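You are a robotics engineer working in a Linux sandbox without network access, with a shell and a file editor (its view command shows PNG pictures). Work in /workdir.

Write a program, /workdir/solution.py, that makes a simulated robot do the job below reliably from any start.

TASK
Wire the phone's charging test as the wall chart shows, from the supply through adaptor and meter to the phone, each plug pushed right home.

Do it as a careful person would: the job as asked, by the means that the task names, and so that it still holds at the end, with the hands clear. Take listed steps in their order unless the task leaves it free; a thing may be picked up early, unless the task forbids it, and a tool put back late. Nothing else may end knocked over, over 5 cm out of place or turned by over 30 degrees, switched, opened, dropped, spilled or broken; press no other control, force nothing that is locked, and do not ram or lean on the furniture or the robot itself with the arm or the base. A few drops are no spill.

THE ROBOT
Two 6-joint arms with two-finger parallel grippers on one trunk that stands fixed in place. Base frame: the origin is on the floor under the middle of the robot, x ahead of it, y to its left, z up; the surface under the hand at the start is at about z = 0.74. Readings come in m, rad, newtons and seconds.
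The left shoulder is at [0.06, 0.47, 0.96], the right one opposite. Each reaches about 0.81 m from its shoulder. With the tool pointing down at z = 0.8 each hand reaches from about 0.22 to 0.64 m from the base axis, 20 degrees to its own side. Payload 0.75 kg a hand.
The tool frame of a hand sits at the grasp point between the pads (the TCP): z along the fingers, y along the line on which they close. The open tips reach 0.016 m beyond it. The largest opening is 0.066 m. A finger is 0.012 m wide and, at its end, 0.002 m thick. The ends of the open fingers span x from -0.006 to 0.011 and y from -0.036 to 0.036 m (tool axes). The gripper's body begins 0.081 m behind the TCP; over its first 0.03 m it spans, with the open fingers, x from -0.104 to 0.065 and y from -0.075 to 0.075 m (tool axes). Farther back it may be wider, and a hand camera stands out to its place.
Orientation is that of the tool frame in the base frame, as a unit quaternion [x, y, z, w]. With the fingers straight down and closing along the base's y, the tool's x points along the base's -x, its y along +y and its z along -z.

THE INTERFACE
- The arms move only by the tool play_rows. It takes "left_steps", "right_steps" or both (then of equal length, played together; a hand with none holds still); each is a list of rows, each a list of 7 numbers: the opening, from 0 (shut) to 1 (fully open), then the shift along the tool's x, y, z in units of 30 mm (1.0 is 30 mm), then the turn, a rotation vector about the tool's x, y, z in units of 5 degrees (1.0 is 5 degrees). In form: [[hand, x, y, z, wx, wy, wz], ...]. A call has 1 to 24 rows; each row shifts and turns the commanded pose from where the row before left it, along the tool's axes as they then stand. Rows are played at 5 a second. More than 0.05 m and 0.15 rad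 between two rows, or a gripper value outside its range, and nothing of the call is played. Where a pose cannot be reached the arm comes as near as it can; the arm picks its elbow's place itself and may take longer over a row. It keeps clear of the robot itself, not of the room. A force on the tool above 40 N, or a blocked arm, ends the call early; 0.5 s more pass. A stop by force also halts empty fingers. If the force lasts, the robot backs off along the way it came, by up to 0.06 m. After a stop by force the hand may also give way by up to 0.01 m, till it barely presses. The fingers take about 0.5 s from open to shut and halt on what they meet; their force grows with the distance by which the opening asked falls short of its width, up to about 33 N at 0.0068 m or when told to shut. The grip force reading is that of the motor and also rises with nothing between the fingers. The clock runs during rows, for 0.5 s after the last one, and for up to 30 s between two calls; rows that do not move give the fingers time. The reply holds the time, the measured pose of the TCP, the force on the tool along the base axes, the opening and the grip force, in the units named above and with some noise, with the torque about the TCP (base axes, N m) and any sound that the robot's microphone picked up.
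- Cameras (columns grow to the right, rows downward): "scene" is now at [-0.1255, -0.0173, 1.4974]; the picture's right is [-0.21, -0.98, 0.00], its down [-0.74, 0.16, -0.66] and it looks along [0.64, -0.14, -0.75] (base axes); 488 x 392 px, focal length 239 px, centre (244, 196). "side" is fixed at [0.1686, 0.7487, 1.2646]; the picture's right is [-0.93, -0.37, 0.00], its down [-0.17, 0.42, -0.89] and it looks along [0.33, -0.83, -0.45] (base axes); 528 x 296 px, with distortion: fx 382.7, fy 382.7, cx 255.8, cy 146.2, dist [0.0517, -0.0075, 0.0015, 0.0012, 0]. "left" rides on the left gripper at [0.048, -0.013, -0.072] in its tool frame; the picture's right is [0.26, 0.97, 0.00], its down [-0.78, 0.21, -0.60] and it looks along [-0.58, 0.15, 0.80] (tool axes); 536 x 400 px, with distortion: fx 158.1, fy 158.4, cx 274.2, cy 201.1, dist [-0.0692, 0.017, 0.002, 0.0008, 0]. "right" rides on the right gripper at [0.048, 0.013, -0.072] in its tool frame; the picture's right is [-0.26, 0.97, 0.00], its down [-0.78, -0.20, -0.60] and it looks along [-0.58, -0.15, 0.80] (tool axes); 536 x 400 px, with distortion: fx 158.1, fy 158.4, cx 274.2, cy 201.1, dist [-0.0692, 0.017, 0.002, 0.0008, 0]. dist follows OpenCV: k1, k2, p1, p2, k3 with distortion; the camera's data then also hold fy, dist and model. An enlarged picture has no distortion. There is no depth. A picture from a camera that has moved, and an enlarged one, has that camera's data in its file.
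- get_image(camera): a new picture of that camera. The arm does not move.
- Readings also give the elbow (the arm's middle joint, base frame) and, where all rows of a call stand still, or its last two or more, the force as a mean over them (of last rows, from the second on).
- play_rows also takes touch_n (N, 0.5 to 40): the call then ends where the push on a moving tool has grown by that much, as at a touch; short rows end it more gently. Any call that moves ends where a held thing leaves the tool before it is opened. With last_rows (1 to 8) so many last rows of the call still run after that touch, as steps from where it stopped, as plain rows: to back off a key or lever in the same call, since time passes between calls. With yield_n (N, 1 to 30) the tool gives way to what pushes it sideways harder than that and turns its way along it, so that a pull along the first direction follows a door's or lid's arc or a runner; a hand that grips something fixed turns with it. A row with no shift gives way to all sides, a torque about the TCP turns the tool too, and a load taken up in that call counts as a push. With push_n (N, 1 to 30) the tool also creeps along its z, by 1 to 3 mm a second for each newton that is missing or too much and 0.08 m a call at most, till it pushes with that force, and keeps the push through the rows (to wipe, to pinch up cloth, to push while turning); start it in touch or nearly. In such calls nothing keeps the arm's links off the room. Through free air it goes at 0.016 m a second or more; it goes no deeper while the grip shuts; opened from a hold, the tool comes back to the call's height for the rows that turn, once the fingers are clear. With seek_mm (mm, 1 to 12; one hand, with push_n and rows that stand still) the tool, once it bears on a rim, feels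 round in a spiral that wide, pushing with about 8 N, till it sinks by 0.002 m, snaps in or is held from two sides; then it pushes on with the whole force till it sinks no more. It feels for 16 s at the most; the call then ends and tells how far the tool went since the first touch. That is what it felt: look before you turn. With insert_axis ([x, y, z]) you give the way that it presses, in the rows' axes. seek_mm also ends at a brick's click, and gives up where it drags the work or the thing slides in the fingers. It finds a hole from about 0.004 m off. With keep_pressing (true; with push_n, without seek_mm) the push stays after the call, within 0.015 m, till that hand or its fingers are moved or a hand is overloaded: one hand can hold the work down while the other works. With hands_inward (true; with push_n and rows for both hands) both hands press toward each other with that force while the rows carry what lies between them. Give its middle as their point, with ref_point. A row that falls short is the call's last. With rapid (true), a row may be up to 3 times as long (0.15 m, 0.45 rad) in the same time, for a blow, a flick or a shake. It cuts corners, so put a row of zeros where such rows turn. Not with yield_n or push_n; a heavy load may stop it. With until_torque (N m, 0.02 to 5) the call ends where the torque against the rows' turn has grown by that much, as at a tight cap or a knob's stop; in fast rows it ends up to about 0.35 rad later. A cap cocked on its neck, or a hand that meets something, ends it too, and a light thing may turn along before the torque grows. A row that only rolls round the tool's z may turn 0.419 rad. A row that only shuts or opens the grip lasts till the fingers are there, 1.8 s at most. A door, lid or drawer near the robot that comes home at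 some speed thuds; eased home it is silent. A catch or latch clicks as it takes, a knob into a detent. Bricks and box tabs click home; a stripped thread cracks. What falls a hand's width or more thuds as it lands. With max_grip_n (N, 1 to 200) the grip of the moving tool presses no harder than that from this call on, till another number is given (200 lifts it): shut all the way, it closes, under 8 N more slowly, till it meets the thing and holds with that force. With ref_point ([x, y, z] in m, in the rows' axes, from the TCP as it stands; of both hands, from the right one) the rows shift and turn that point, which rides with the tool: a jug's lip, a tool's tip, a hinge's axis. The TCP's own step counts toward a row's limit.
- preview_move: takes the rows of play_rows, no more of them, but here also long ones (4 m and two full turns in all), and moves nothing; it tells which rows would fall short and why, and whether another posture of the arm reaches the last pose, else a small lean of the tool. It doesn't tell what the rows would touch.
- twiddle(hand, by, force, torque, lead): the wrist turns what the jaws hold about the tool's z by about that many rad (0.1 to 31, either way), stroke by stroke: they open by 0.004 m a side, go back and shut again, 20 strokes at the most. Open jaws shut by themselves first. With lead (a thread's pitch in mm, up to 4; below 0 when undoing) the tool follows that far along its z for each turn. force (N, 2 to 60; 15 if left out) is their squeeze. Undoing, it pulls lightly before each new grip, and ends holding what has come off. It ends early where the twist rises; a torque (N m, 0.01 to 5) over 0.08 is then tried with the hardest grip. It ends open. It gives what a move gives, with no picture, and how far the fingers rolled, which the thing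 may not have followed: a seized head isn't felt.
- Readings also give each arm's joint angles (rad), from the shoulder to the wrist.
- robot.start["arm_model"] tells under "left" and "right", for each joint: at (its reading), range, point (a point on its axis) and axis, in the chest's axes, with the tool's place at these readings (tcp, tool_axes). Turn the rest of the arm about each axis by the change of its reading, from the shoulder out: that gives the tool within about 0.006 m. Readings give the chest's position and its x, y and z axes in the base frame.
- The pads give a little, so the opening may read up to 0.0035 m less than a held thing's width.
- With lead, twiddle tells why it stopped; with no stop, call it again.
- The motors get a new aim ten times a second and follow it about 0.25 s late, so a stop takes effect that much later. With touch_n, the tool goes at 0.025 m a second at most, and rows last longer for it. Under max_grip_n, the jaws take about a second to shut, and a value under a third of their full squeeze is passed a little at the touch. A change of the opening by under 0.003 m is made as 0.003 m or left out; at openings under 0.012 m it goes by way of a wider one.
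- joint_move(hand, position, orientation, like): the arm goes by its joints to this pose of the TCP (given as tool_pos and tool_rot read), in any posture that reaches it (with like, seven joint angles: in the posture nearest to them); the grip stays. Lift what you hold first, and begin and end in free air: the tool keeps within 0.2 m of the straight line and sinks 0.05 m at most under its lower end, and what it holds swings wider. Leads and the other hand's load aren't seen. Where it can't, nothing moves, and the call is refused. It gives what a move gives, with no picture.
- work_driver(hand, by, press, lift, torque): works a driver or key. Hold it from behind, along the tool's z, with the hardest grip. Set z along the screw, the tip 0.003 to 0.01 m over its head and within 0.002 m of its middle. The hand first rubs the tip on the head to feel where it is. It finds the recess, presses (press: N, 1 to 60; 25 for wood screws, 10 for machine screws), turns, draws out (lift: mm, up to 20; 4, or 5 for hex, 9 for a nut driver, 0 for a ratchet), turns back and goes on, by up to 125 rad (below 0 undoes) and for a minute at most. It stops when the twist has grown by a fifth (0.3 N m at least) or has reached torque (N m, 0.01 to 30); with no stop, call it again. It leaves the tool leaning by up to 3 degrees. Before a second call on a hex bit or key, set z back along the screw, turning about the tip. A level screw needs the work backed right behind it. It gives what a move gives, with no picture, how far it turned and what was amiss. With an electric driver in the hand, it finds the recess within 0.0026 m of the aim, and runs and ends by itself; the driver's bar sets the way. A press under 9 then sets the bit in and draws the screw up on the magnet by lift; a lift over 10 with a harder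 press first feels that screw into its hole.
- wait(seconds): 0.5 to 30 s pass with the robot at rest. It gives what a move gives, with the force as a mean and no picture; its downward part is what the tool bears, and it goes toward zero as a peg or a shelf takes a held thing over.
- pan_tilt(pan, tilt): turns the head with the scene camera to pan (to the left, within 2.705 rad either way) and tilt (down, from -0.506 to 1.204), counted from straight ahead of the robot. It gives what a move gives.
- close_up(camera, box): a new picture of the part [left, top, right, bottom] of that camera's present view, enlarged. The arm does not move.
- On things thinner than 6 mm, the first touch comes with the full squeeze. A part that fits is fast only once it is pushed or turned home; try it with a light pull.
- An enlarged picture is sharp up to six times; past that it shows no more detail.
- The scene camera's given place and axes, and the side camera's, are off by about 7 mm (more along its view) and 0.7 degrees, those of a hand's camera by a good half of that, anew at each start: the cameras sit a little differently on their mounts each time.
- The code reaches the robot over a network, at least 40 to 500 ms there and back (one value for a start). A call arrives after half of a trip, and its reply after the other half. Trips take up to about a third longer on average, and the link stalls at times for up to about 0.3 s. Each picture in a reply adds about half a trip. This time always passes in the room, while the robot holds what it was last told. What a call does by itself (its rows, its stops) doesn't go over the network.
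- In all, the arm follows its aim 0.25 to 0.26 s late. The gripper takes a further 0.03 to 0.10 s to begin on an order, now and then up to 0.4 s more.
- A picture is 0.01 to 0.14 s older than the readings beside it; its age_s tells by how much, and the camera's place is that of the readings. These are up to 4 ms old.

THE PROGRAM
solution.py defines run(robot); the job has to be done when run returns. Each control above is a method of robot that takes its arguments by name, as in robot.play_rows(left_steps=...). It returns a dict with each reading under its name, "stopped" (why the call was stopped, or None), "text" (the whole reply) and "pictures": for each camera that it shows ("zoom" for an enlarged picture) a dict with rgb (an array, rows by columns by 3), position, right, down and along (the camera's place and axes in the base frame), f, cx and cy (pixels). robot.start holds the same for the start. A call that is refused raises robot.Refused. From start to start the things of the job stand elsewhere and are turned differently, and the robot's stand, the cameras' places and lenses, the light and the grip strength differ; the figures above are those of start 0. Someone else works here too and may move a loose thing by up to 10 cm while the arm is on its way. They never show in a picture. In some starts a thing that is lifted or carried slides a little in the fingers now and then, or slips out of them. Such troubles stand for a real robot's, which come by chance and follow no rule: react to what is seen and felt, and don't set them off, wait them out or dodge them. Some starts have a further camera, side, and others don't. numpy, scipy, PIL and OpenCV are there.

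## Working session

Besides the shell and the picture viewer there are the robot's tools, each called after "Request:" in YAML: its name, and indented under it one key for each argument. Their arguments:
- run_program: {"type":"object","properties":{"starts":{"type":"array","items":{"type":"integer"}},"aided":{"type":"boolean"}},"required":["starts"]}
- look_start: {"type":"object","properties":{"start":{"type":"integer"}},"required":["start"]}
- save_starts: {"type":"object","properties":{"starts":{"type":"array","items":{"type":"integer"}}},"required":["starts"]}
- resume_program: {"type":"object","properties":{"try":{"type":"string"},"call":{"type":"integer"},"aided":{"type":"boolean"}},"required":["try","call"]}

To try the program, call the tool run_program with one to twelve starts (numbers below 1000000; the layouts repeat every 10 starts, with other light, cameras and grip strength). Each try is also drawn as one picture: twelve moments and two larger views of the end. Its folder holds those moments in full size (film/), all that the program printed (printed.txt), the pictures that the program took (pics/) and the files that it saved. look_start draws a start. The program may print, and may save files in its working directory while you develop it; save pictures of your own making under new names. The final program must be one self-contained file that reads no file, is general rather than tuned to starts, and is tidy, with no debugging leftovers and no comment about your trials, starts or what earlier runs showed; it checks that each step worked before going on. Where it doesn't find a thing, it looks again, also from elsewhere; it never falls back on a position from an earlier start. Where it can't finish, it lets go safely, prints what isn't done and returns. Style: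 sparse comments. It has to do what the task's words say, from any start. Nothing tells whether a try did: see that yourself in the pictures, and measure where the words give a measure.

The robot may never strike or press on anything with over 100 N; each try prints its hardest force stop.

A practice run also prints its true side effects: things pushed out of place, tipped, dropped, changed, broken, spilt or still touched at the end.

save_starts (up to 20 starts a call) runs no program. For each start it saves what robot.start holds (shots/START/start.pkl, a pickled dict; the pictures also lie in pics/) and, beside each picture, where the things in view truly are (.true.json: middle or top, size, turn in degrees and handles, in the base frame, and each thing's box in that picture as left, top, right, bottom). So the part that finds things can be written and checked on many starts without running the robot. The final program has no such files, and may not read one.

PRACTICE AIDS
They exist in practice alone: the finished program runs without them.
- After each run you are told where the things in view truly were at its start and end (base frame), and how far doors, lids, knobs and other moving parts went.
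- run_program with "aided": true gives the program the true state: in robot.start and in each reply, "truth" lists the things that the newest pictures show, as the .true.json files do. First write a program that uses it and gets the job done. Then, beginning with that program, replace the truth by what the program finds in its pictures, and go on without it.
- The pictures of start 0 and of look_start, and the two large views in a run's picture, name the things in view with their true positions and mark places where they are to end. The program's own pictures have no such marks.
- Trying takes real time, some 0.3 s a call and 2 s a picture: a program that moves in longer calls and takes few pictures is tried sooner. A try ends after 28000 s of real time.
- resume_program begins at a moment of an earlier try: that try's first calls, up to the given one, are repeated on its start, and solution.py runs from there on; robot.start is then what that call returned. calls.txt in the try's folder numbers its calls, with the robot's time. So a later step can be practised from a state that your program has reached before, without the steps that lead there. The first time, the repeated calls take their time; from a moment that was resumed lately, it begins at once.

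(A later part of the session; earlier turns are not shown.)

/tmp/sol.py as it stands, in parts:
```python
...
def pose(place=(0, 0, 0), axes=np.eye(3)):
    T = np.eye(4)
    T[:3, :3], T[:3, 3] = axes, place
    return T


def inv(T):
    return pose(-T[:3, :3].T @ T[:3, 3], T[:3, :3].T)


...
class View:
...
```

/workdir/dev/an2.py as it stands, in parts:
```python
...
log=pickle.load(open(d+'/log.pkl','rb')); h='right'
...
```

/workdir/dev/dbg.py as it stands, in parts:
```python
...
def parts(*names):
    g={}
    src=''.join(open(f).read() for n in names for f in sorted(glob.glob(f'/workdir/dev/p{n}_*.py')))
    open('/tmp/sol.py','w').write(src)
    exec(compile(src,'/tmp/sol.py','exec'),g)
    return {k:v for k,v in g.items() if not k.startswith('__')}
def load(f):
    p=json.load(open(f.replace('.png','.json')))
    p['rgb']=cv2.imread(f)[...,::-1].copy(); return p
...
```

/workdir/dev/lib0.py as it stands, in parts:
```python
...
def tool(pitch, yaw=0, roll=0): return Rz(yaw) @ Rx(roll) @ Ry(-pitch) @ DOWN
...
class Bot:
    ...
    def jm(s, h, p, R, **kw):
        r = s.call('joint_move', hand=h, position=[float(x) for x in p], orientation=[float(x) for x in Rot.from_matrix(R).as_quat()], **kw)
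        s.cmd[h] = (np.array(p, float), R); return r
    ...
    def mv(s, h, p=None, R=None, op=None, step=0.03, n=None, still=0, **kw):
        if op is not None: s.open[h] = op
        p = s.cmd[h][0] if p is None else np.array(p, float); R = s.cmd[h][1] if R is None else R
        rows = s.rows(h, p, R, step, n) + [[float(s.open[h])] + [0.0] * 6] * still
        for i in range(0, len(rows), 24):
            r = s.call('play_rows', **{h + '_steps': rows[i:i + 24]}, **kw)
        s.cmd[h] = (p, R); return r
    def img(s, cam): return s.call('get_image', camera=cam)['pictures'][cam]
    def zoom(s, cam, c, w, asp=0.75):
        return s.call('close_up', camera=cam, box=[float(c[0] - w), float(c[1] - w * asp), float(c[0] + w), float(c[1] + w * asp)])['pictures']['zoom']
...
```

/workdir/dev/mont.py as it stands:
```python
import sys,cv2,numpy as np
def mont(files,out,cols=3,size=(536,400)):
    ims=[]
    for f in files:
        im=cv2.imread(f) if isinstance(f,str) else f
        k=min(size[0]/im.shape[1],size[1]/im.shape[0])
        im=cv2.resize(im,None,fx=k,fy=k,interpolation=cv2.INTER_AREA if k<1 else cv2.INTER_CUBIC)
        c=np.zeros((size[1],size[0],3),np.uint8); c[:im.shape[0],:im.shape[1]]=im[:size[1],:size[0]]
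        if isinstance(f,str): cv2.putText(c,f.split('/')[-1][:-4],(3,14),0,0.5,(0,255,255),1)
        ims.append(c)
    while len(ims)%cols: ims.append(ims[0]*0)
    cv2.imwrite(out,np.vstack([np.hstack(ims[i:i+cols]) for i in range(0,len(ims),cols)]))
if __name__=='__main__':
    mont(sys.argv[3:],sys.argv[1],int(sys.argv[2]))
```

View /workdir/pics/m1.png

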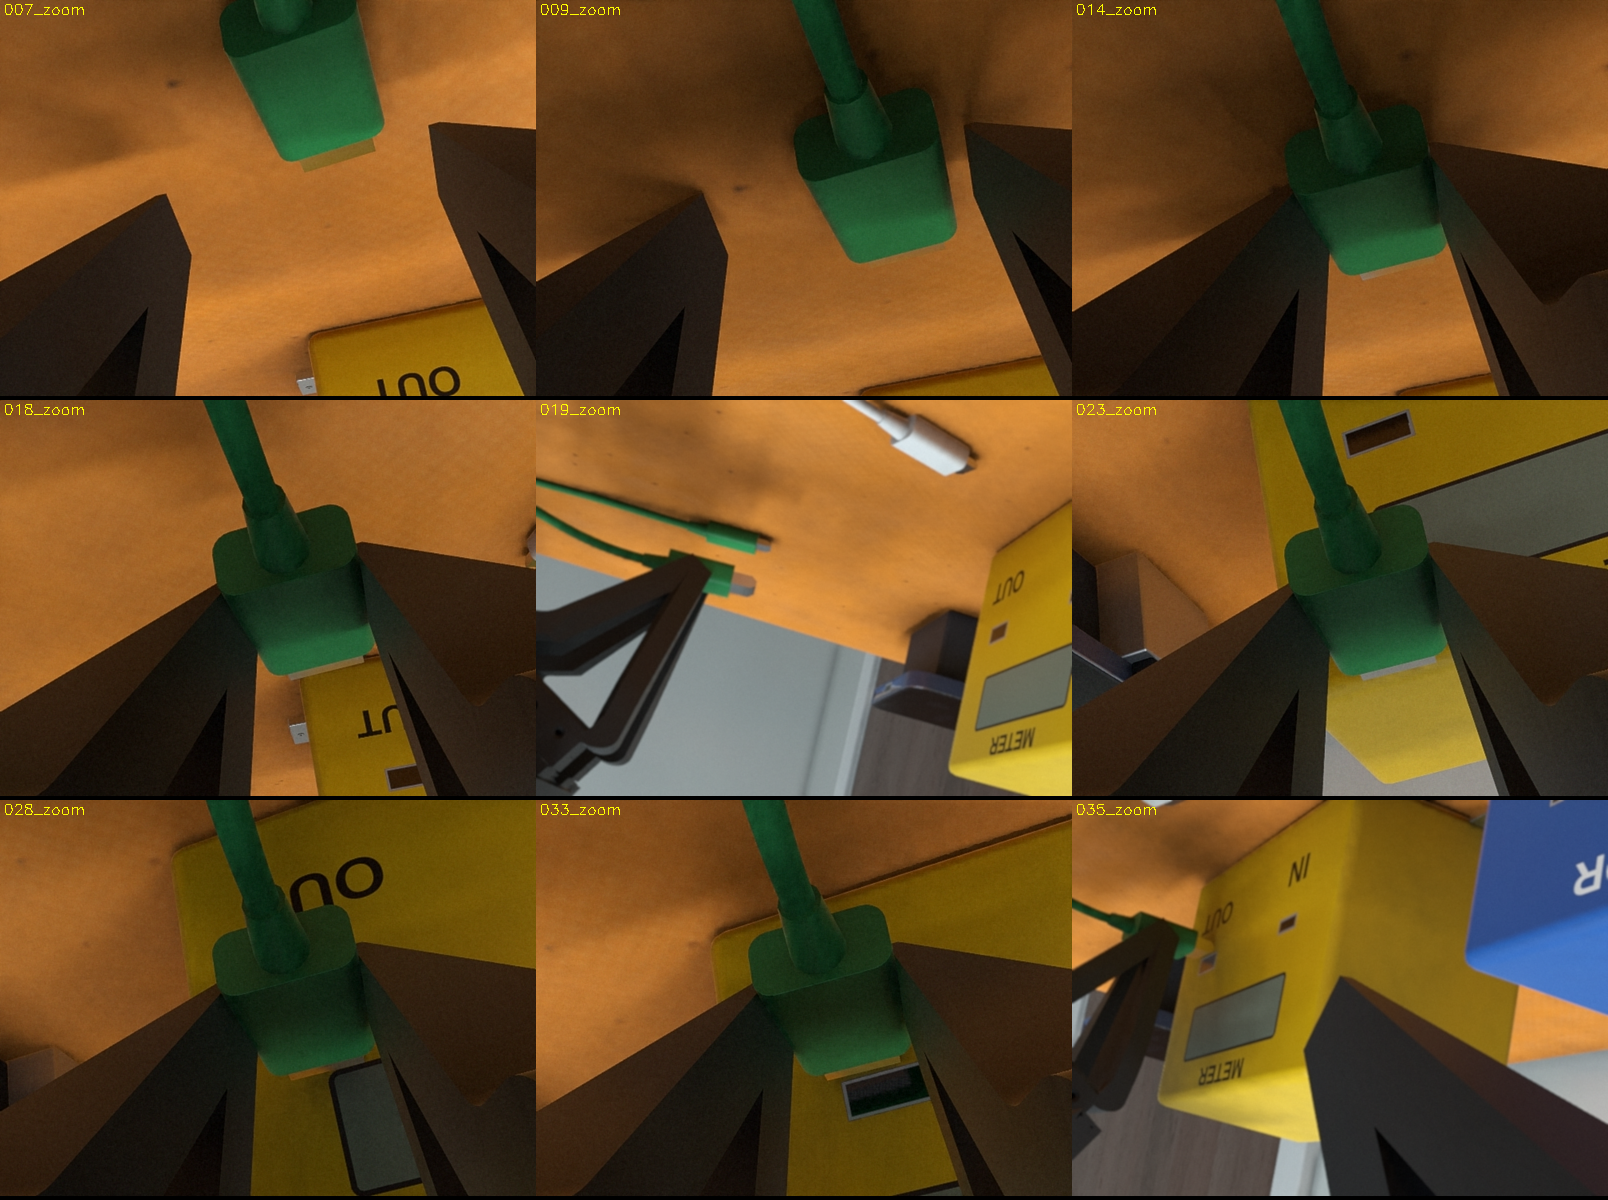

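View /workdir/pics/m2.png

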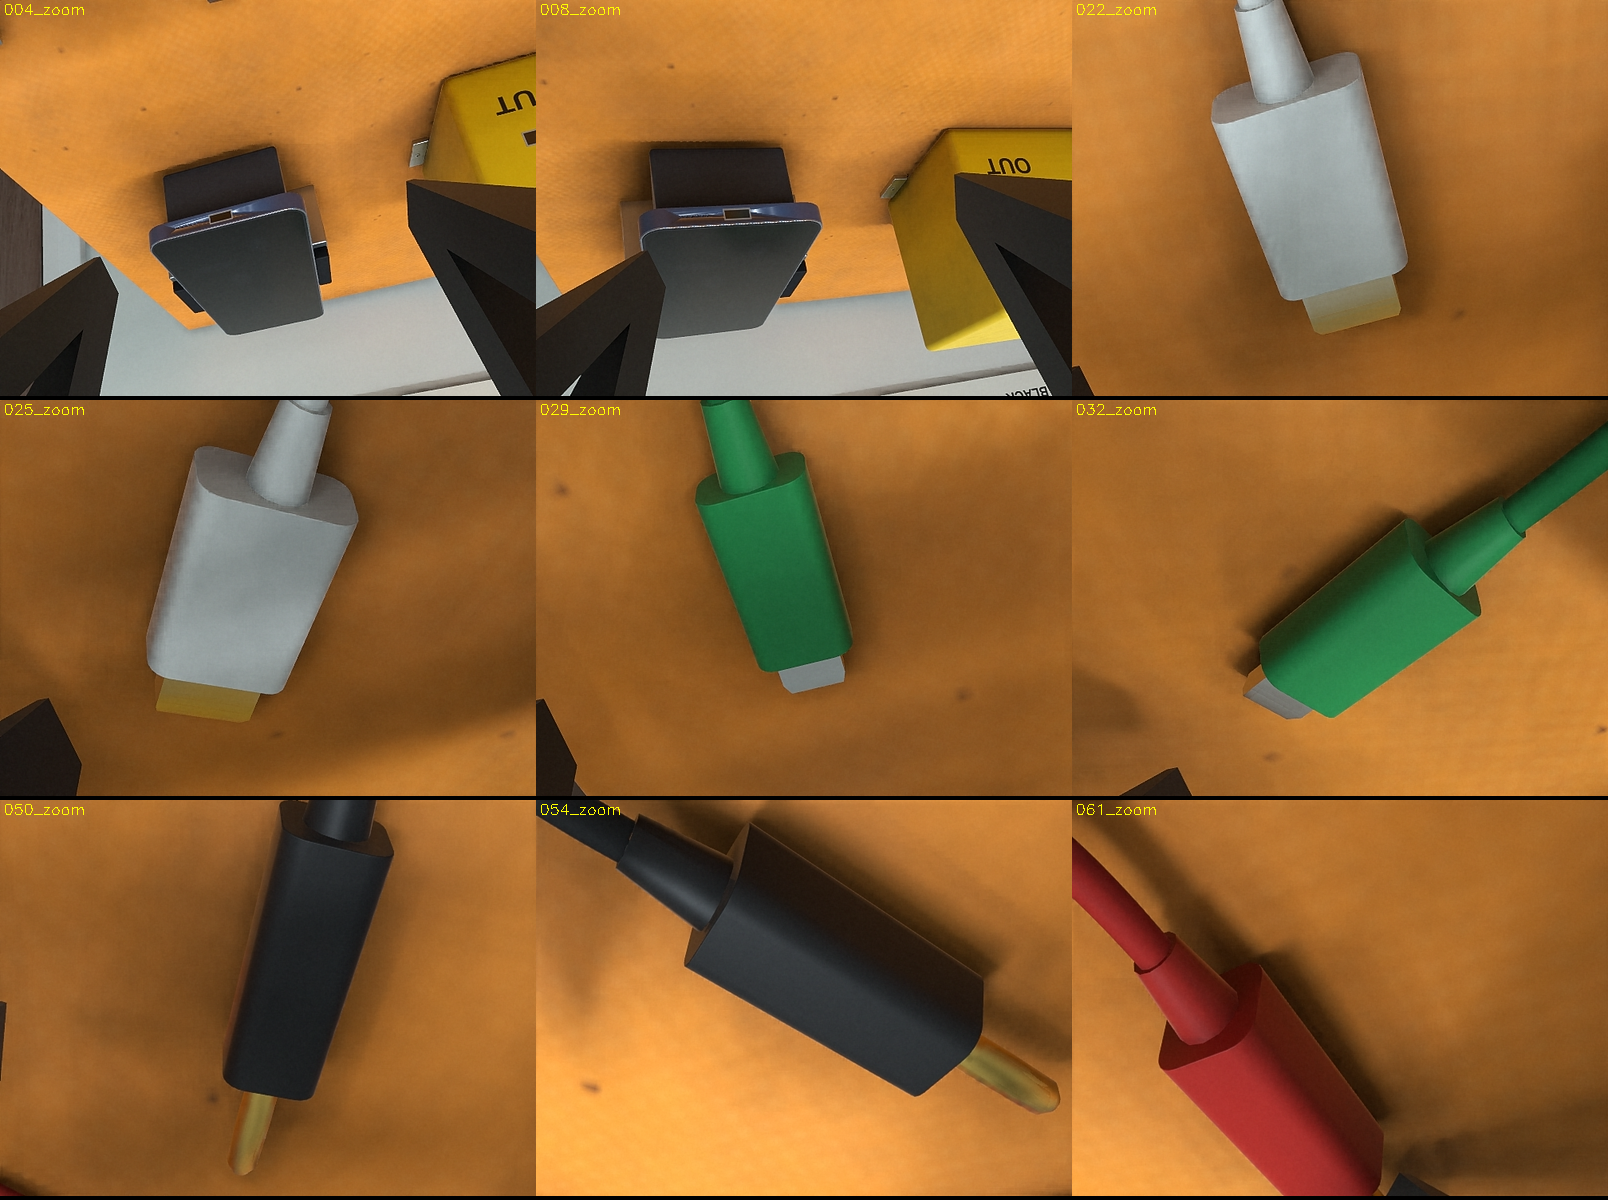

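```bash
cd /workdir; cat > dev/e6.py <<'E'
def main(b):
    for h, s in (('left', 1), ('right', -1)):
        b.jm(h, [0.36, s * 0.16, 0.87], tool(0))
        for op in (1.0, 0.6, 0.35, 0.17):
            b.mv(h, op=op, still=6); print(h, b.last[h + '_opening'])
            b.img(h)
            b.zoom(h, [272, 185], 95 if op > 0.9 else 65)
        b.jm(h, [0.25, s * 0.55, 1.1], tool(0))
E
cat dev/lib0.py dev/e6.py > solution.py
python3 - <<'E'
import pickle,numpy as np
np.set_printoptions(precision=4,suppress=True,linewidth=160)
L=pickle.load(open('runs/009_start14/log.pkl','rb'))
m=L[0][2]['arm_model']['right']
for k,v in m.items(): print(k,np.array(v).tolist())
for i,(n,kw,r) in enumerate(L):
    if n=='joint_move': print(i,kw['hand'],np.round(kw['position'],3),r[kw['hand']+'_joint angles'])
print(L[2][2]['text'])
E
cat dev/an2.py
```

```text
at [0.74403, 0.25813, 0.0, 1.39504, -0.00017, 1.505, 0.73635]
range [[-3.05433, 3.05433], [-1.81514, 1.22173], [0.0, 0.0], [0.03491, 3.10669], [-3.05433, 3.05433], [-1.8326, 2.19911], [-3.05433, 3.05433]]
point [[0.06, -0.47, -0.0481], [0.06, -0.47, 0.0], [0.06, -0.47, 0.0], [0.1587, -0.3791, 0.2749], [0.3054, -0.2441, 0.2584], [0.3787, -0.1766, 0.2502], [0.3774, -0.1778, 0.1455]]
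axis [[0.0, 0.0, 1.0], [-0.6772, 0.7358, 0.0], [0.0, 0.0, 0.0], [-0.6772, 0.7358, 0.0], [0.7333, 0.6749, -0.0822], [-0.6773, 0.7357, -0.0002], [-0.012, -0.0114, -0.9999]]
slides [False, False, False, False, False, False, False]
tcp [0.3764, -0.1789, 0.0505]
tool_axes [[-0.9999, -0.0068, 0.0113], [-0.007, 0.9999, -0.0113], [-0.0112, -0.0114, -0.9999]]
1 left [0.3  0.55 1.  ] [-0.433, -0.527, 0.0, 2.311, 0.164, 1.066, -0.49]
2 right [ 0.432 -0.269  0.87 ] [0.667, 0.208, 0.0, 2.166, -0.925, 0.464, 1.445]
5 right [ 0.449 -0.299  0.85 ] [0.405, 0.209, 0.0, 2.3, -0.506, -0.047, 0.476]
8 right [ 0.432 -0.109  0.87 ] [0.949, 0.487, 0.0, 1.684, -0.738, 0.749, 1.436]
11 right [ 0.449 -0.139  0.85 ] [0.794, 0.438, 0.0, 1.934, -1.035, 0.269, 1.306]
14 right [0.449 0.056 0.85 ] [1.049, 0.862, 0.0, 1.103, -0.614, 0.693, 0.99]
17 right [ 0.449 -0.049  0.781] [0.883, 1.016, 0.0, 0.888, -0.183, 1.251, 1.58]
20 right [ 0.449 -0.036  0.78 ] [0.902, 0.902, 0.0, 1.173, -0.269, 0.869, 1.098]
23 right [ 0.445 -0.337  0.781] [0.372, 0.468, 0.0, 1.997, -0.145, 0.557, 0.572]
26 right [ 0.437 -0.327  0.78 ] [0.159, 0.454, 0.0, 2.143, 1.061, 0.497, -1.916]
29 right [ 0.3  -0.55  1.  ] [-0.431, -0.532, 0.0, 2.318, 0.166, 1.051, -0.496]
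30 left [0.432 0.276 0.87 ] [0.644, 0.176, 0.0, 2.197, -0.927, 0.45, 1.433]
33 left [0.449 0.306 0.85 ] [0.387, 0.19, 0.0, 2.311, -0.574, -0.056, 0.531]
36 left [0.432 0.086 0.87 ] [0.981, 0.543, 0.0, 1.588, -0.716, 0.801, 1.433]
39 left [0.449 0.116 0.85 ] [0.836, 0.482, 0.0, 1.859, -0.969, 0.312, 1.265]
42 left [0.413 0.272 0.782] [0.536, 0.457, 0.0, 2.009, -0.087, 0.536, 0.326]
45 left [0.403 0.265 0.781] [0.309, 0.461, 0.0, 2.094, 0.946, 0.602, -2.0]
48 left [0.477 0.164 0.782] [0.651, 0.707, 0.0, 1.497, -0.07, 0.794, 0.344]
51 left [0.466 0.158 0.781] [0.513, 0.702, 0.0, 1.63, 0.728, 0.735, -1.552]
clock: 4.4
left_tool_pos: [0.2998, 0.5493, 0.9967]
left_tool_rot: [-0.001, 0.986, -0.004, 0.166]
left_wrist_force: [5.2, 1.1, 3.0]
left_wrist_torque: [-0.12, 0.14, -0.02]
left_opening: 0.0661
left_gripper_force: 0.0
left_joint angles: [-0.433, -0.534, 0.0, 2.316, 0.164, 1.063, -0.49]
left_elbow: [-0.0319, 0.4269, 1.249]
right_tool_pos: [0.4296, -0.2701, 0.8597]
right_tool_rot: [-0.002, 0.957, -0.009, 0.291]
right_wrist_force: [7.6, 7.3, -4.0]
right_wrist_torque: [-0.18, 0.06, -0.18]
right_opening: 0.0661
right_gripper_force: 0.0
right_joint angles: [0.667, 0.208, 0.0, 2.166, -0.925, 0.464, 1.445]
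right_elbow: [0.154, -0.3959, 1.2409]
chest position: [0.0002, 0.0, 0.96]
chest axes: [[1.0, 0.0, 0.0], [0.0, 1.0, 0.0], [0.0, 0.0, 1.0]]
head pan, tilt: [0.012, 0.824]
import sys; sys.path.insert(0,'dev')
from lib0 import *
d=sys.argv[1]
log=pickle.load(open(d+'/log.pkl','rb')); h='right'
K=Kin(log[0][2],h)
out=pickle.load(open(d+'/id.pkl','rb'))
U=2*np.pi/4096
for k in [int(a) for a in sys.argv[2:]]:
    o=out[k*19:k*19+19]; j=o[0][0]
    print('joint',j)
    for x in o:
        q=np.round(x[3]/U)*U
        P,R,J=K.fk(q)
        print('%6.1f'%(x[1]*1000),np.round((x[2]-q)*1000,1),np.round(x[3]/U,1),'fk',np.round((P-x[4][0])*1000,1),x[5],x[6])
```

Request:
run_program:
  starts: [14,4,7]

```text
start 14: the program ran to its end; ended at 28 s after 28 calls; force stops 0; side effects: none; picture: runs/010_start14/film.png
truly, at the start (base frame, m): black lead middle [0.281, 0.27, 0.743]; black test plug middle [0.402, 0.275, 0.745], turned -106.0 degrees; black test plug middle [0.38, 0.199, 0.746], turned -106.0 degrees; red lead middle [0.383, 0.18, 0.743]; red test plug middle [0.494, 0.244, 0.745], turned -110.0 degrees; red test plug middle [0.466, 0.168, 0.745], turned -110.0 degrees; white lead middle [0.327, -0.006, 0.742]; white wide plug middle [0.44, -0.042, 0.744], turned -127.0 degrees; white narrow plug middle [0.391, -0.105, 0.744], turned -127.0 degrees; green lead middle [0.326, -0.286, 0.742]; green wide plug middle [0.441, -0.256, 0.744], turned -95.0 degrees; green narrow plug middle [0.433, -0.336, 0.744], turned -95.0 degrees
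truly, at the end (base frame, m): black lead middle [0.281, 0.27, 0.743]; black test plug middle [0.402, 0.275, 0.745], turned -106.0 degrees; black test plug middle [0.38, 0.199, 0.746], turned -106.0 degrees; red lead middle [0.383, 0.18, 0.743]; red test plug middle [0.494, 0.244, 0.745], turned -110.0 degrees; red test plug middle [0.466, 0.168, 0.745], turned -110.0 degrees; white lead middle [0.327, -0.006, 0.742]; white wide plug middle [0.44, -0.042, 0.744], turned -127.0 degrees; white narrow plug middle [0.391, -0.105, 0.744], turned -127.0 degrees; green lead middle [0.326, -0.286, 0.742]; green wide plug middle [0.441, -0.256, 0.744], turned -95.0 degrees; green narrow plug middle [0.433, -0.336, 0.744], turned -95.0 degrees; pink polishing cloth middle [0.34, 0.556, 0.758], its own corners [[0.343, 0.475, 0.741], [0.279, 0.569, 0.741], [0.308, 0.667, 0.752], [0.385, 0.503, 0.741]], 38% lying open
left 0.0661
left 0.0399
left 0.0231
left 0.0109
right 0.0661
right 0.0399
right 0.0231
right 0.0109

start 4: the program ran to its end; ended at 28 s after 28 calls; force stops 0; side effects: none; picture: runs/010_start4/film.png
truly, at the start (base frame, m): black lead middle [0.281, 0.27, 0.743]; black test plug middle [0.402, 0.276, 0.745], turned -106.0 degrees; black test plug middle [0.38, 0.199, 0.746], turned -106.0 degrees; red lead middle [0.382, 0.18, 0.743]; red test plug middle [0.494, 0.244, 0.745], turned -110.0 degrees; red test plug middle [0.466, 0.169, 0.745], turned -110.0 degrees; white lead middle [0.327, -0.005, 0.742]; white wide plug middle [0.44, -0.041, 0.744], turned -127.0 degrees; white narrow plug middle [0.391, -0.104, 0.744], turned -127.0 degrees; green lead middle [0.326, -0.286, 0.742]; green wide plug middle [0.441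, -0.256, 0.744], turned -95.0 degrees; green narrow plug middle [0.433, -0.335, 0.744], turned -95.0 degrees
truly, at the end (base frame, m): black lead middle [0.281, 0.27, 0.743]; black test plug middle [0.402, 0.276, 0.745], turned -106.0 degrees; black test plug middle [0.38, 0.199, 0.746], turned -106.0 degrees; red lead middle [0.382, 0.18, 0.743]; red test plug middle [0.494, 0.244, 0.745], turned -110.0 degrees; red test plug middle [0.466, 0.169, 0.745], turned -110.0 degrees; white lead middle [0.327, -0.005, 0.742]; white wide plug middle [0.44, -0.041, 0.744], turned -127.0 degrees; white narrow plug middle [0.391, -0.104, 0.744], turned -127.0 degrees; green lead middle [0.326, -0.286, 0.742]; green wide plug middle [0.441, -0.256, 0.744], turned -95.0 degrees; green narrow plug middle [0.433, -0.335, 0.744], turned -95.0 degrees; pink polishing cloth middle [0.339, 0.556, 0.758], its own corners [[0.343, 0.476, 0.741], [0.279, 0.57, 0.741], [0.308, 0.667, 0.752], [0.385, 0.503, 0.741]], 38% lying open
left 0.066
left 0.0401
left 0.0231
left 0.0109
right 0.066
right 0.0401
right 0.0231
right 0.0109

start 7: the program ran to its end; ended at 27 s after 28 calls; force stops 0; side effects: none; picture: runs/010_start7/film.png
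truly, at the start (base frame, m): black lead middle [0.257, 0.297, 0.743]; black test plug middle [0.358, 0.365, 0.745], turned -75.0 degrees; black test plug middle [0.378, 0.288, 0.745], turned -75.0 degrees; red lead middle [0.361, 0.116, 0.743]; red test plug middle [0.467, 0.176, 0.745], turned -79.0 degrees; red test plug middle [0.482, 0.098, 0.745], turned -79.0 degrees; white lead middle [0.281, 0.061, 0.743]; white wide plug middle [0.392, 0.103, 0.745], turned -89.0 degrees; white narrow plug middle [0.393, 0.023, 0.744], turned -89.0 degrees; green lead middle [0.353, -0.055, 0.742]; green wide plug middle [0.472, -0.061, 0.744], turned -113.0 degrees; green narrow plug middle [0.44, -0.134, 0.744], turned -113.0 degrees; purple lens cloth middle [0.543, 0.59, 0.754], its own corners [[0.569, 0.624, 0.741], [0.53, 0.704, 0.741], [0.405, 0.6, 0.757], [0.523, 0.539, 0.741]], 44% lying open; pink polishing cloth middle [0.34, 0.656, 0.758], its own corners [[0.343, 0.575, 0.741], [0.279, 0.669, 0.741], [0.308, 0.767, 0.752], [0.385, 0.603, 0.741]], 38% lying open
truly, at the end (base frame, m): black lead middle [0.257, 0.297, 0.743]; black test plug middle [0.358, 0.365, 0.745], turned -75.0 degrees; black test plug middle [0.378, 0.288, 0.745], turned -75.0 degrees; red lead middle [0.361, 0.116, 0.743]; red test plug middle [0.467, 0.176, 0.745], turned -79.0 degrees; red test plug middle [0.482, 0.098, 0.745], turned -79.0 degrees; white lead middle [0.281, 0.061, 0.743]; white wide plug middle [0.392, 0.103, 0.745], turned -89.0 degrees; white narrow plug middle [0.393, 0.023, 0.744], turned -89.0 degrees; green lead middle [0.353, -0.055, 0.742]; green wide plug middle [0.472, -0.061, 0.744], turned -113.0 degrees; green narrow plug middle [0.44, -0.134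, 0.744], turned -113.0 degrees; pink polishing cloth middle [0.34, 0.656, 0.758], its own corners [[0.343, 0.575, 0.741], [0.279, 0.669, 0.741], [0.308, 0.767, 0.752], [0.385, 0.603, 0.741]], 38% lying open
left 0.066
left 0.0401
left 0.0231
left 0.0109
right 0.066
right 0.0401
right 0.0231
right 0.0109
```

```bash
cd /workdir; ls runs/010_start14/pics | grep png | tr '\n' ' '; python3 dev/mont.py pics/m1.png 3 runs/010_start14/pics/{003_left,004_zoom,007_zoom,009_left,010_zoom,013_zoom,020_right,024_zoom,027_zoom}.png; cat runs/010_start14/pics/010_zoom.json; cat runs/010_start14/pics/009_left.json
```

```text
000_left.png 000_right.png 000_scene.png 000_side.png 003_left.png 004_zoom.png 007_left.png 008_zoom.png 010_left.png 011_zoom.png 014_left.png 015_zoom.png 020_right.png 021_zoom.png 023_right.png 024_zoom.png 027_right.png 028_zoom.png 030_right.png 031_zoom.png [ WARN:0@0.022] global loadsave.cpp:275 findDecoder imread_('runs/010_start14/pics/007_zoom.png'): can't open/read file: check file path/integrity
Traceback (most recent call last):
  File "/workdir/dev/mont.py", line 14, in <module>
    mont(sys.argv[3:],sys.argv[1],int(sys.argv[2]))
    ~~~~^^^^^^^^^^^^^^^^^^^^^^^^^^^^^^^^^^^^^^^^^^^
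  File "/workdir/dev/mont.py", line 6, in mont
    k=min(size[0]/im.shape[1],size[1]/im.shape[0])
                  ^^^^^^^^
AttributeError: 'NoneType' object has no attribute 'shape'
cat: runs/010_start14/pics/010_zoom.json: No such file or directory
cat: runs/010_start14/pics/009_left.json: No such file or directory
```

View /workdir/pics/m1.png

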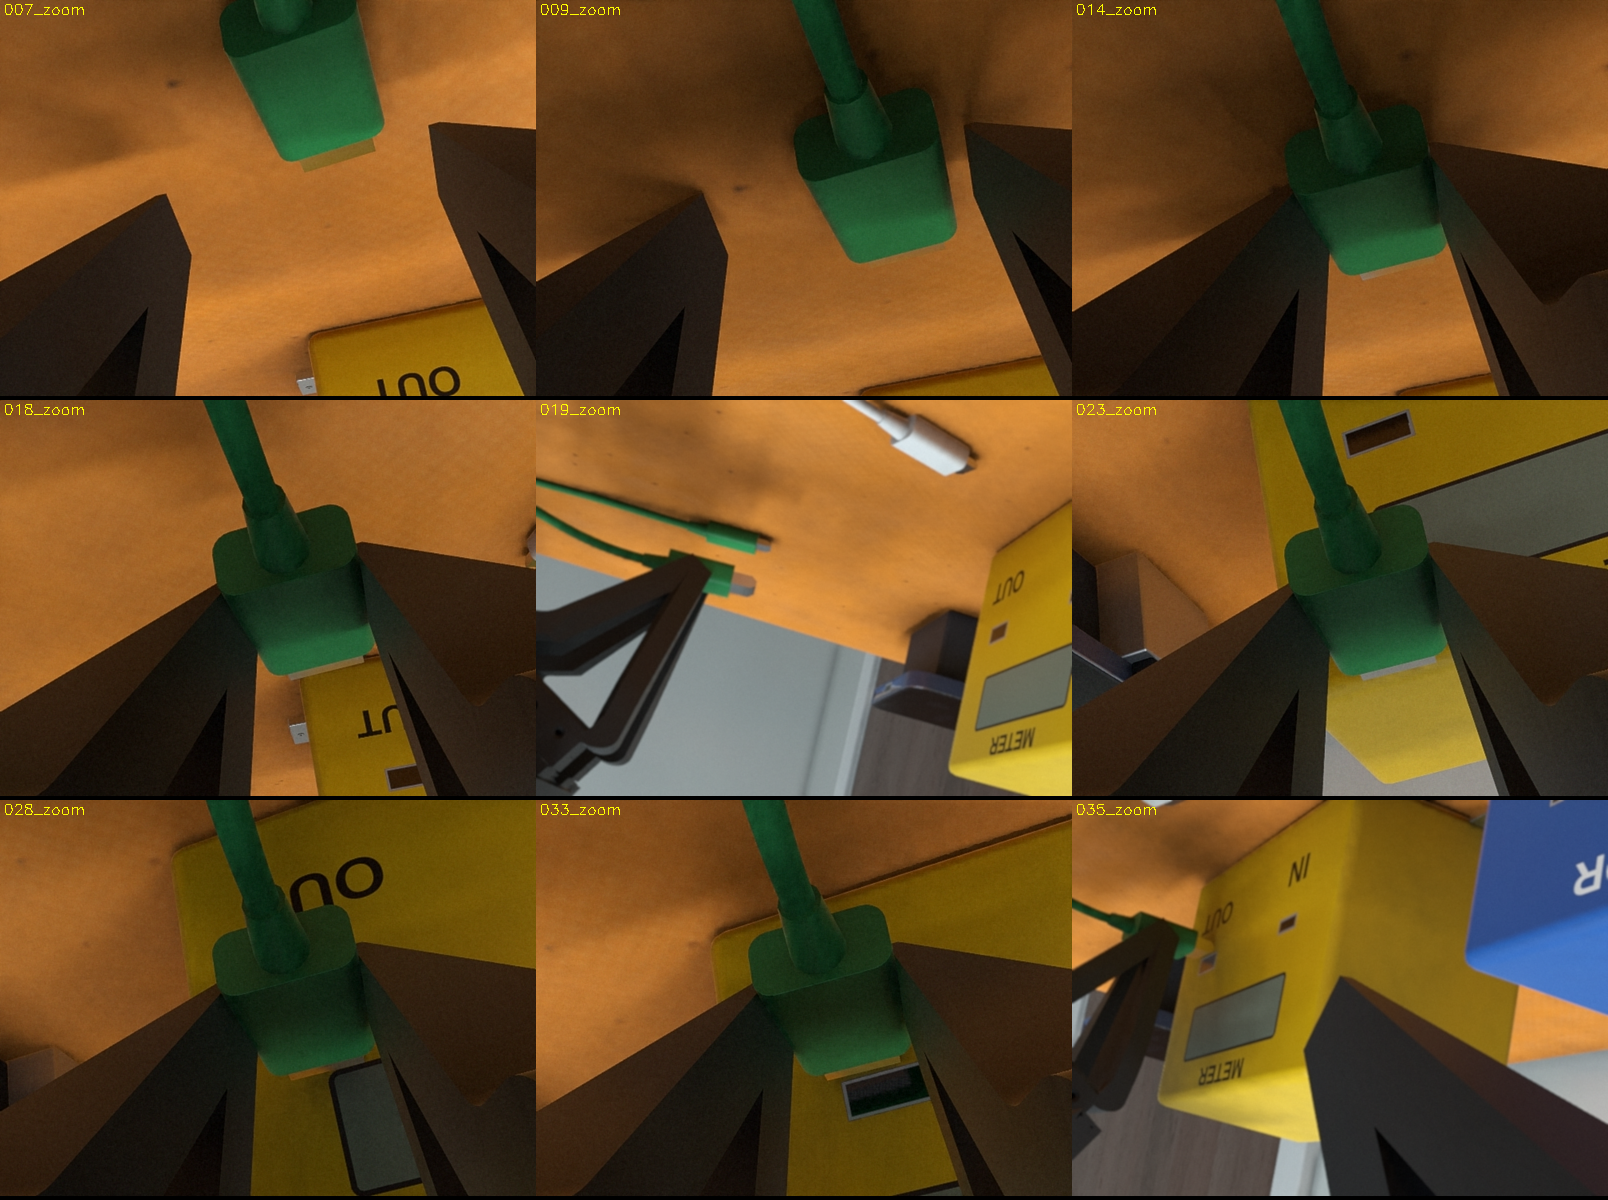

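```bash
cd /workdir; python3 dev/mont.py pics/m1.png 3 runs/010_start14/pics/{003_left,004_zoom,008_zoom,010_left,011_zoom,015_zoom,030_right,024_zoom,028_zoom}.png; cat runs/010_start14/pics/011_zoom.json; echo; cat runs/010_start14/pics/010_left.json
```

```text
{"position": [0.3108, 0.1487, 0.938], "right": [-0.2521, 0.9677, 0.0083], "down": [0.7805, 0.1983, 0.5927], "along": [0.5719, 0.156, -0.8053], "f": 627.3, "cx": 277.4, "cy": 264.2, "age_s": 0.039}
{"position": [0.3108, 0.1487, 0.938], "right": [-0.2521, 0.9677, 0.0083], "down": [0.7805, 0.1984, 0.5927], "along": [0.572, 0.1559, -0.8053], "f": 158.1, "cx": 274.2, "cy": 201.1, "fy": 158.4, "dist": [-0.0692, 0.017, 0.002, 0.0008, 0], "model": "radial", "age_s": 0.019}
```

View /workdir/pics/m1.png

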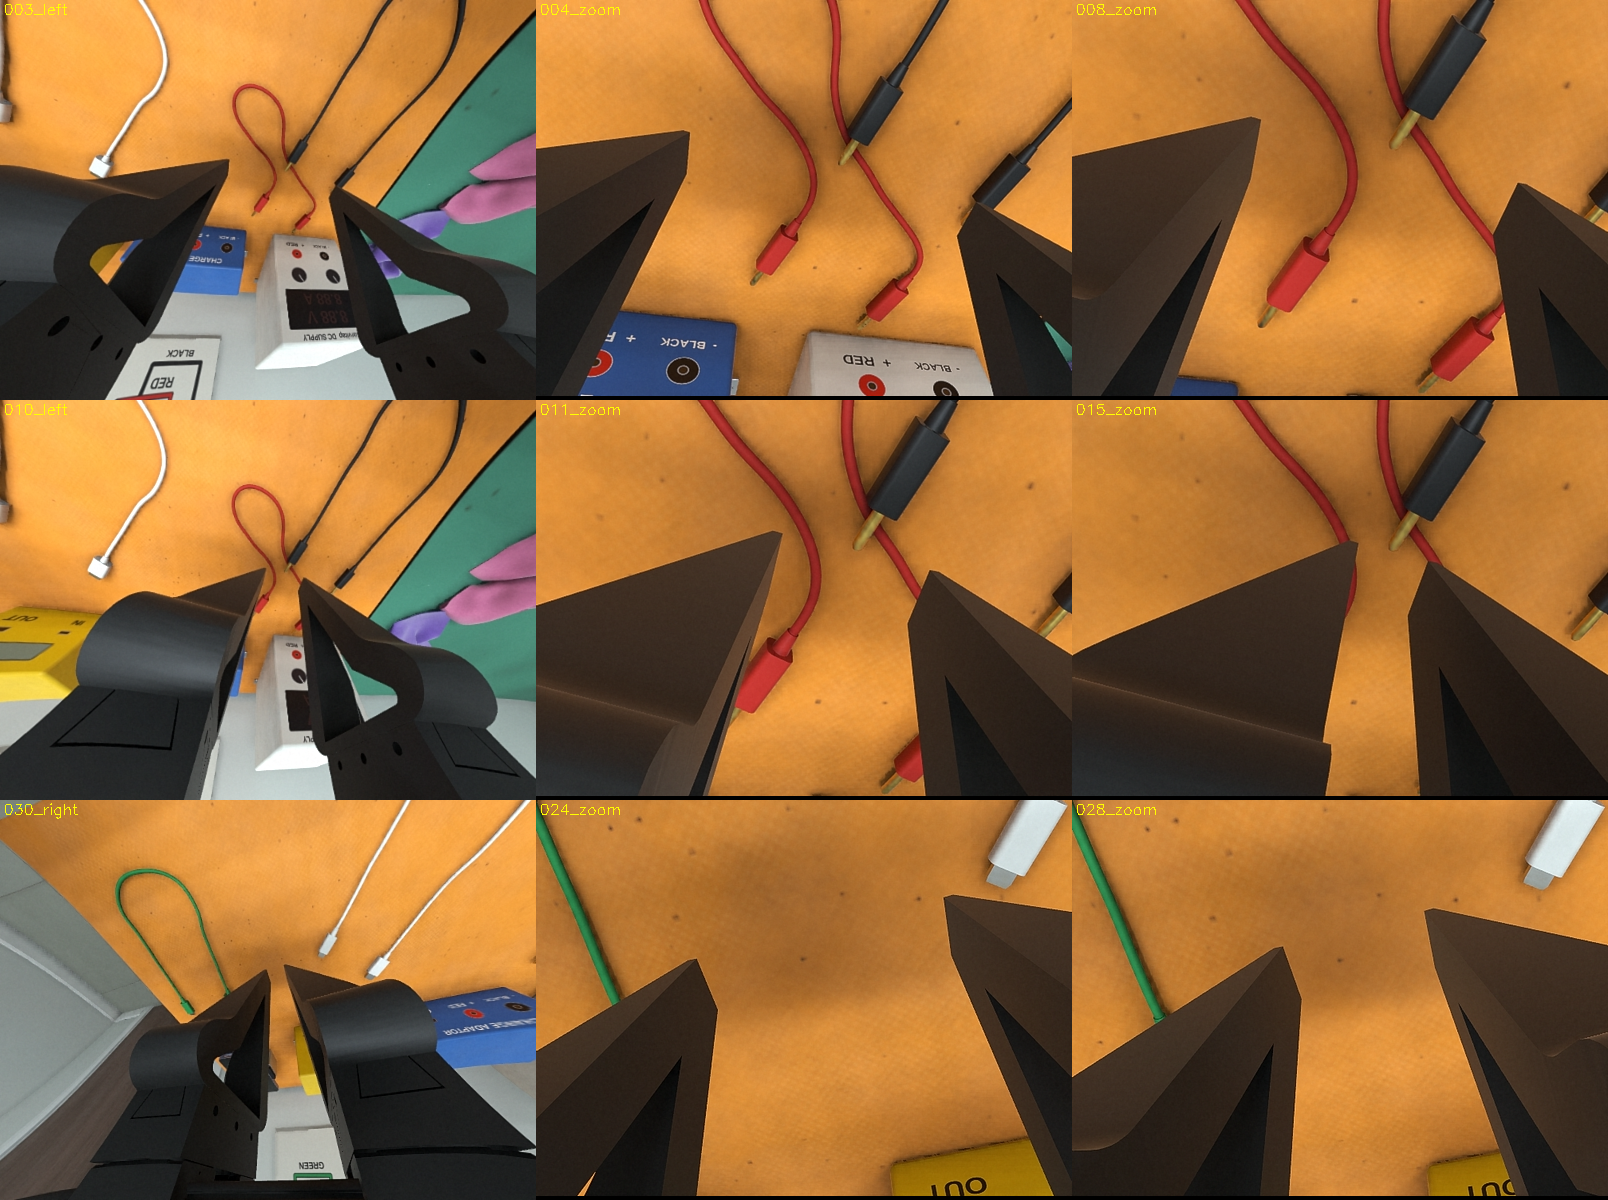

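```bash
cd /workdir; cat > dev/fba.py <<'E'
from dbg import *
globals().update(parts(1,2,3))
from scipy.spatial.transform import Rotation as Rot
def tool_of(r,h): return pose(r[h+'_tool_pos'],Rot.from_quat(r[h+'_tool_rot']).as_matrix())
def shots(d):
    L=pickle.load(open(f'runs/{d}/log.pkl','rb')); out=[]
    for n,kw,r in L:
        if n in('close_up','get_image') and kw['camera'] in('left','right'):
            h=kw['camera']; p=r['pictures']['zoom' if n=='close_up' else h]
            if h+'_tool_pos' in r: last=r
            out.append(dict(h=h,p=p,zoom=n=='close_up',T=tool_of(last,h),w=last[h+'_opening'],r=last))
        elif 'left_tool_pos' in r: last=r
    return out
if __name__=='__main__':
    S=shots('010_start14')
    for s in S[1::2]:
        v=View(s['p']); M=inv(s['T'])@v.pose; print(s['h'],s['w'],M[:3,3],M[:3,2],M[:3,0])
    s=S[3]; v=View(s['p']); M=inv(s['T'])@v.pose
    def ray(u): d=np.r_[(np.array(u)-v.centre)/v.f,1]; return M[:3,:3]@d
    o=M[:3,3]
    for nm,a,b in (('A',(188,119),(449,183)),('C',(180,178),(423,232))):
        for u,sg in ((a,-1),(b,1)):
            d=ray(u); t=(sg*s['w']/2-o[1])/d[1]; print(nm,o+t*d)
        da,db=ray(a),ray(b); da/=da[2]; db/=db[2]; t=s['w']/(db[1]-da[1]); print(nm,'both',o+t*da,o+t*db)
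E
python3 dev/fba.py
```

```text
left 0.0661 [ 0.0484 -0.0126 -0.072 ] [-0.5768  0.1529  0.8025] [ 0.2558  0.9667 -0.0004]
left 0.0399 [ 0.0483 -0.0127 -0.0717] [-0.5782  0.1513  0.8017] [0.256  0.9667 0.0021]
left 0.0231 [ 0.0483 -0.0126 -0.0717] [-0.5778  0.1502  0.8023] [0.256  0.9667 0.0034]
left 0.0109 [ 0.0481 -0.0122 -0.0719] [-0.5777  0.1508  0.8022] [0.256  0.9667 0.0027]
right 0.0661 [ 0.0485  0.0128 -0.0724] [-0.5776 -0.1542  0.8016] [-0.2563  0.9666  0.0013]
right 0.0399 [ 0.0483  0.0125 -0.0719] [-0.5773 -0.1547  0.8018] [-0.2562  0.9666  0.002 ]
right 0.0231 [ 0.0483  0.0126 -0.0719] [-0.5767 -0.1552  0.8021] [-0.2562  0.9666  0.0028]
right 0.0109 [ 0.0486  0.0125 -0.0724] [-0.5782 -0.1535  0.8013] [-0.2561  0.9667  0.0004]
A [-0.0464 -0.0199  0.1324]
A [0.0141 0.0199 0.0019]
A both [ 0.0097 -0.0157  0.0116] [0.0096 0.0242 0.0116]
C [-0.093  -0.0199  0.1721]
C [0.0055 0.0199 0.0026]
C both [-0.001  -0.0152  0.0133] [-0.0006  0.0247  0.0133]
```

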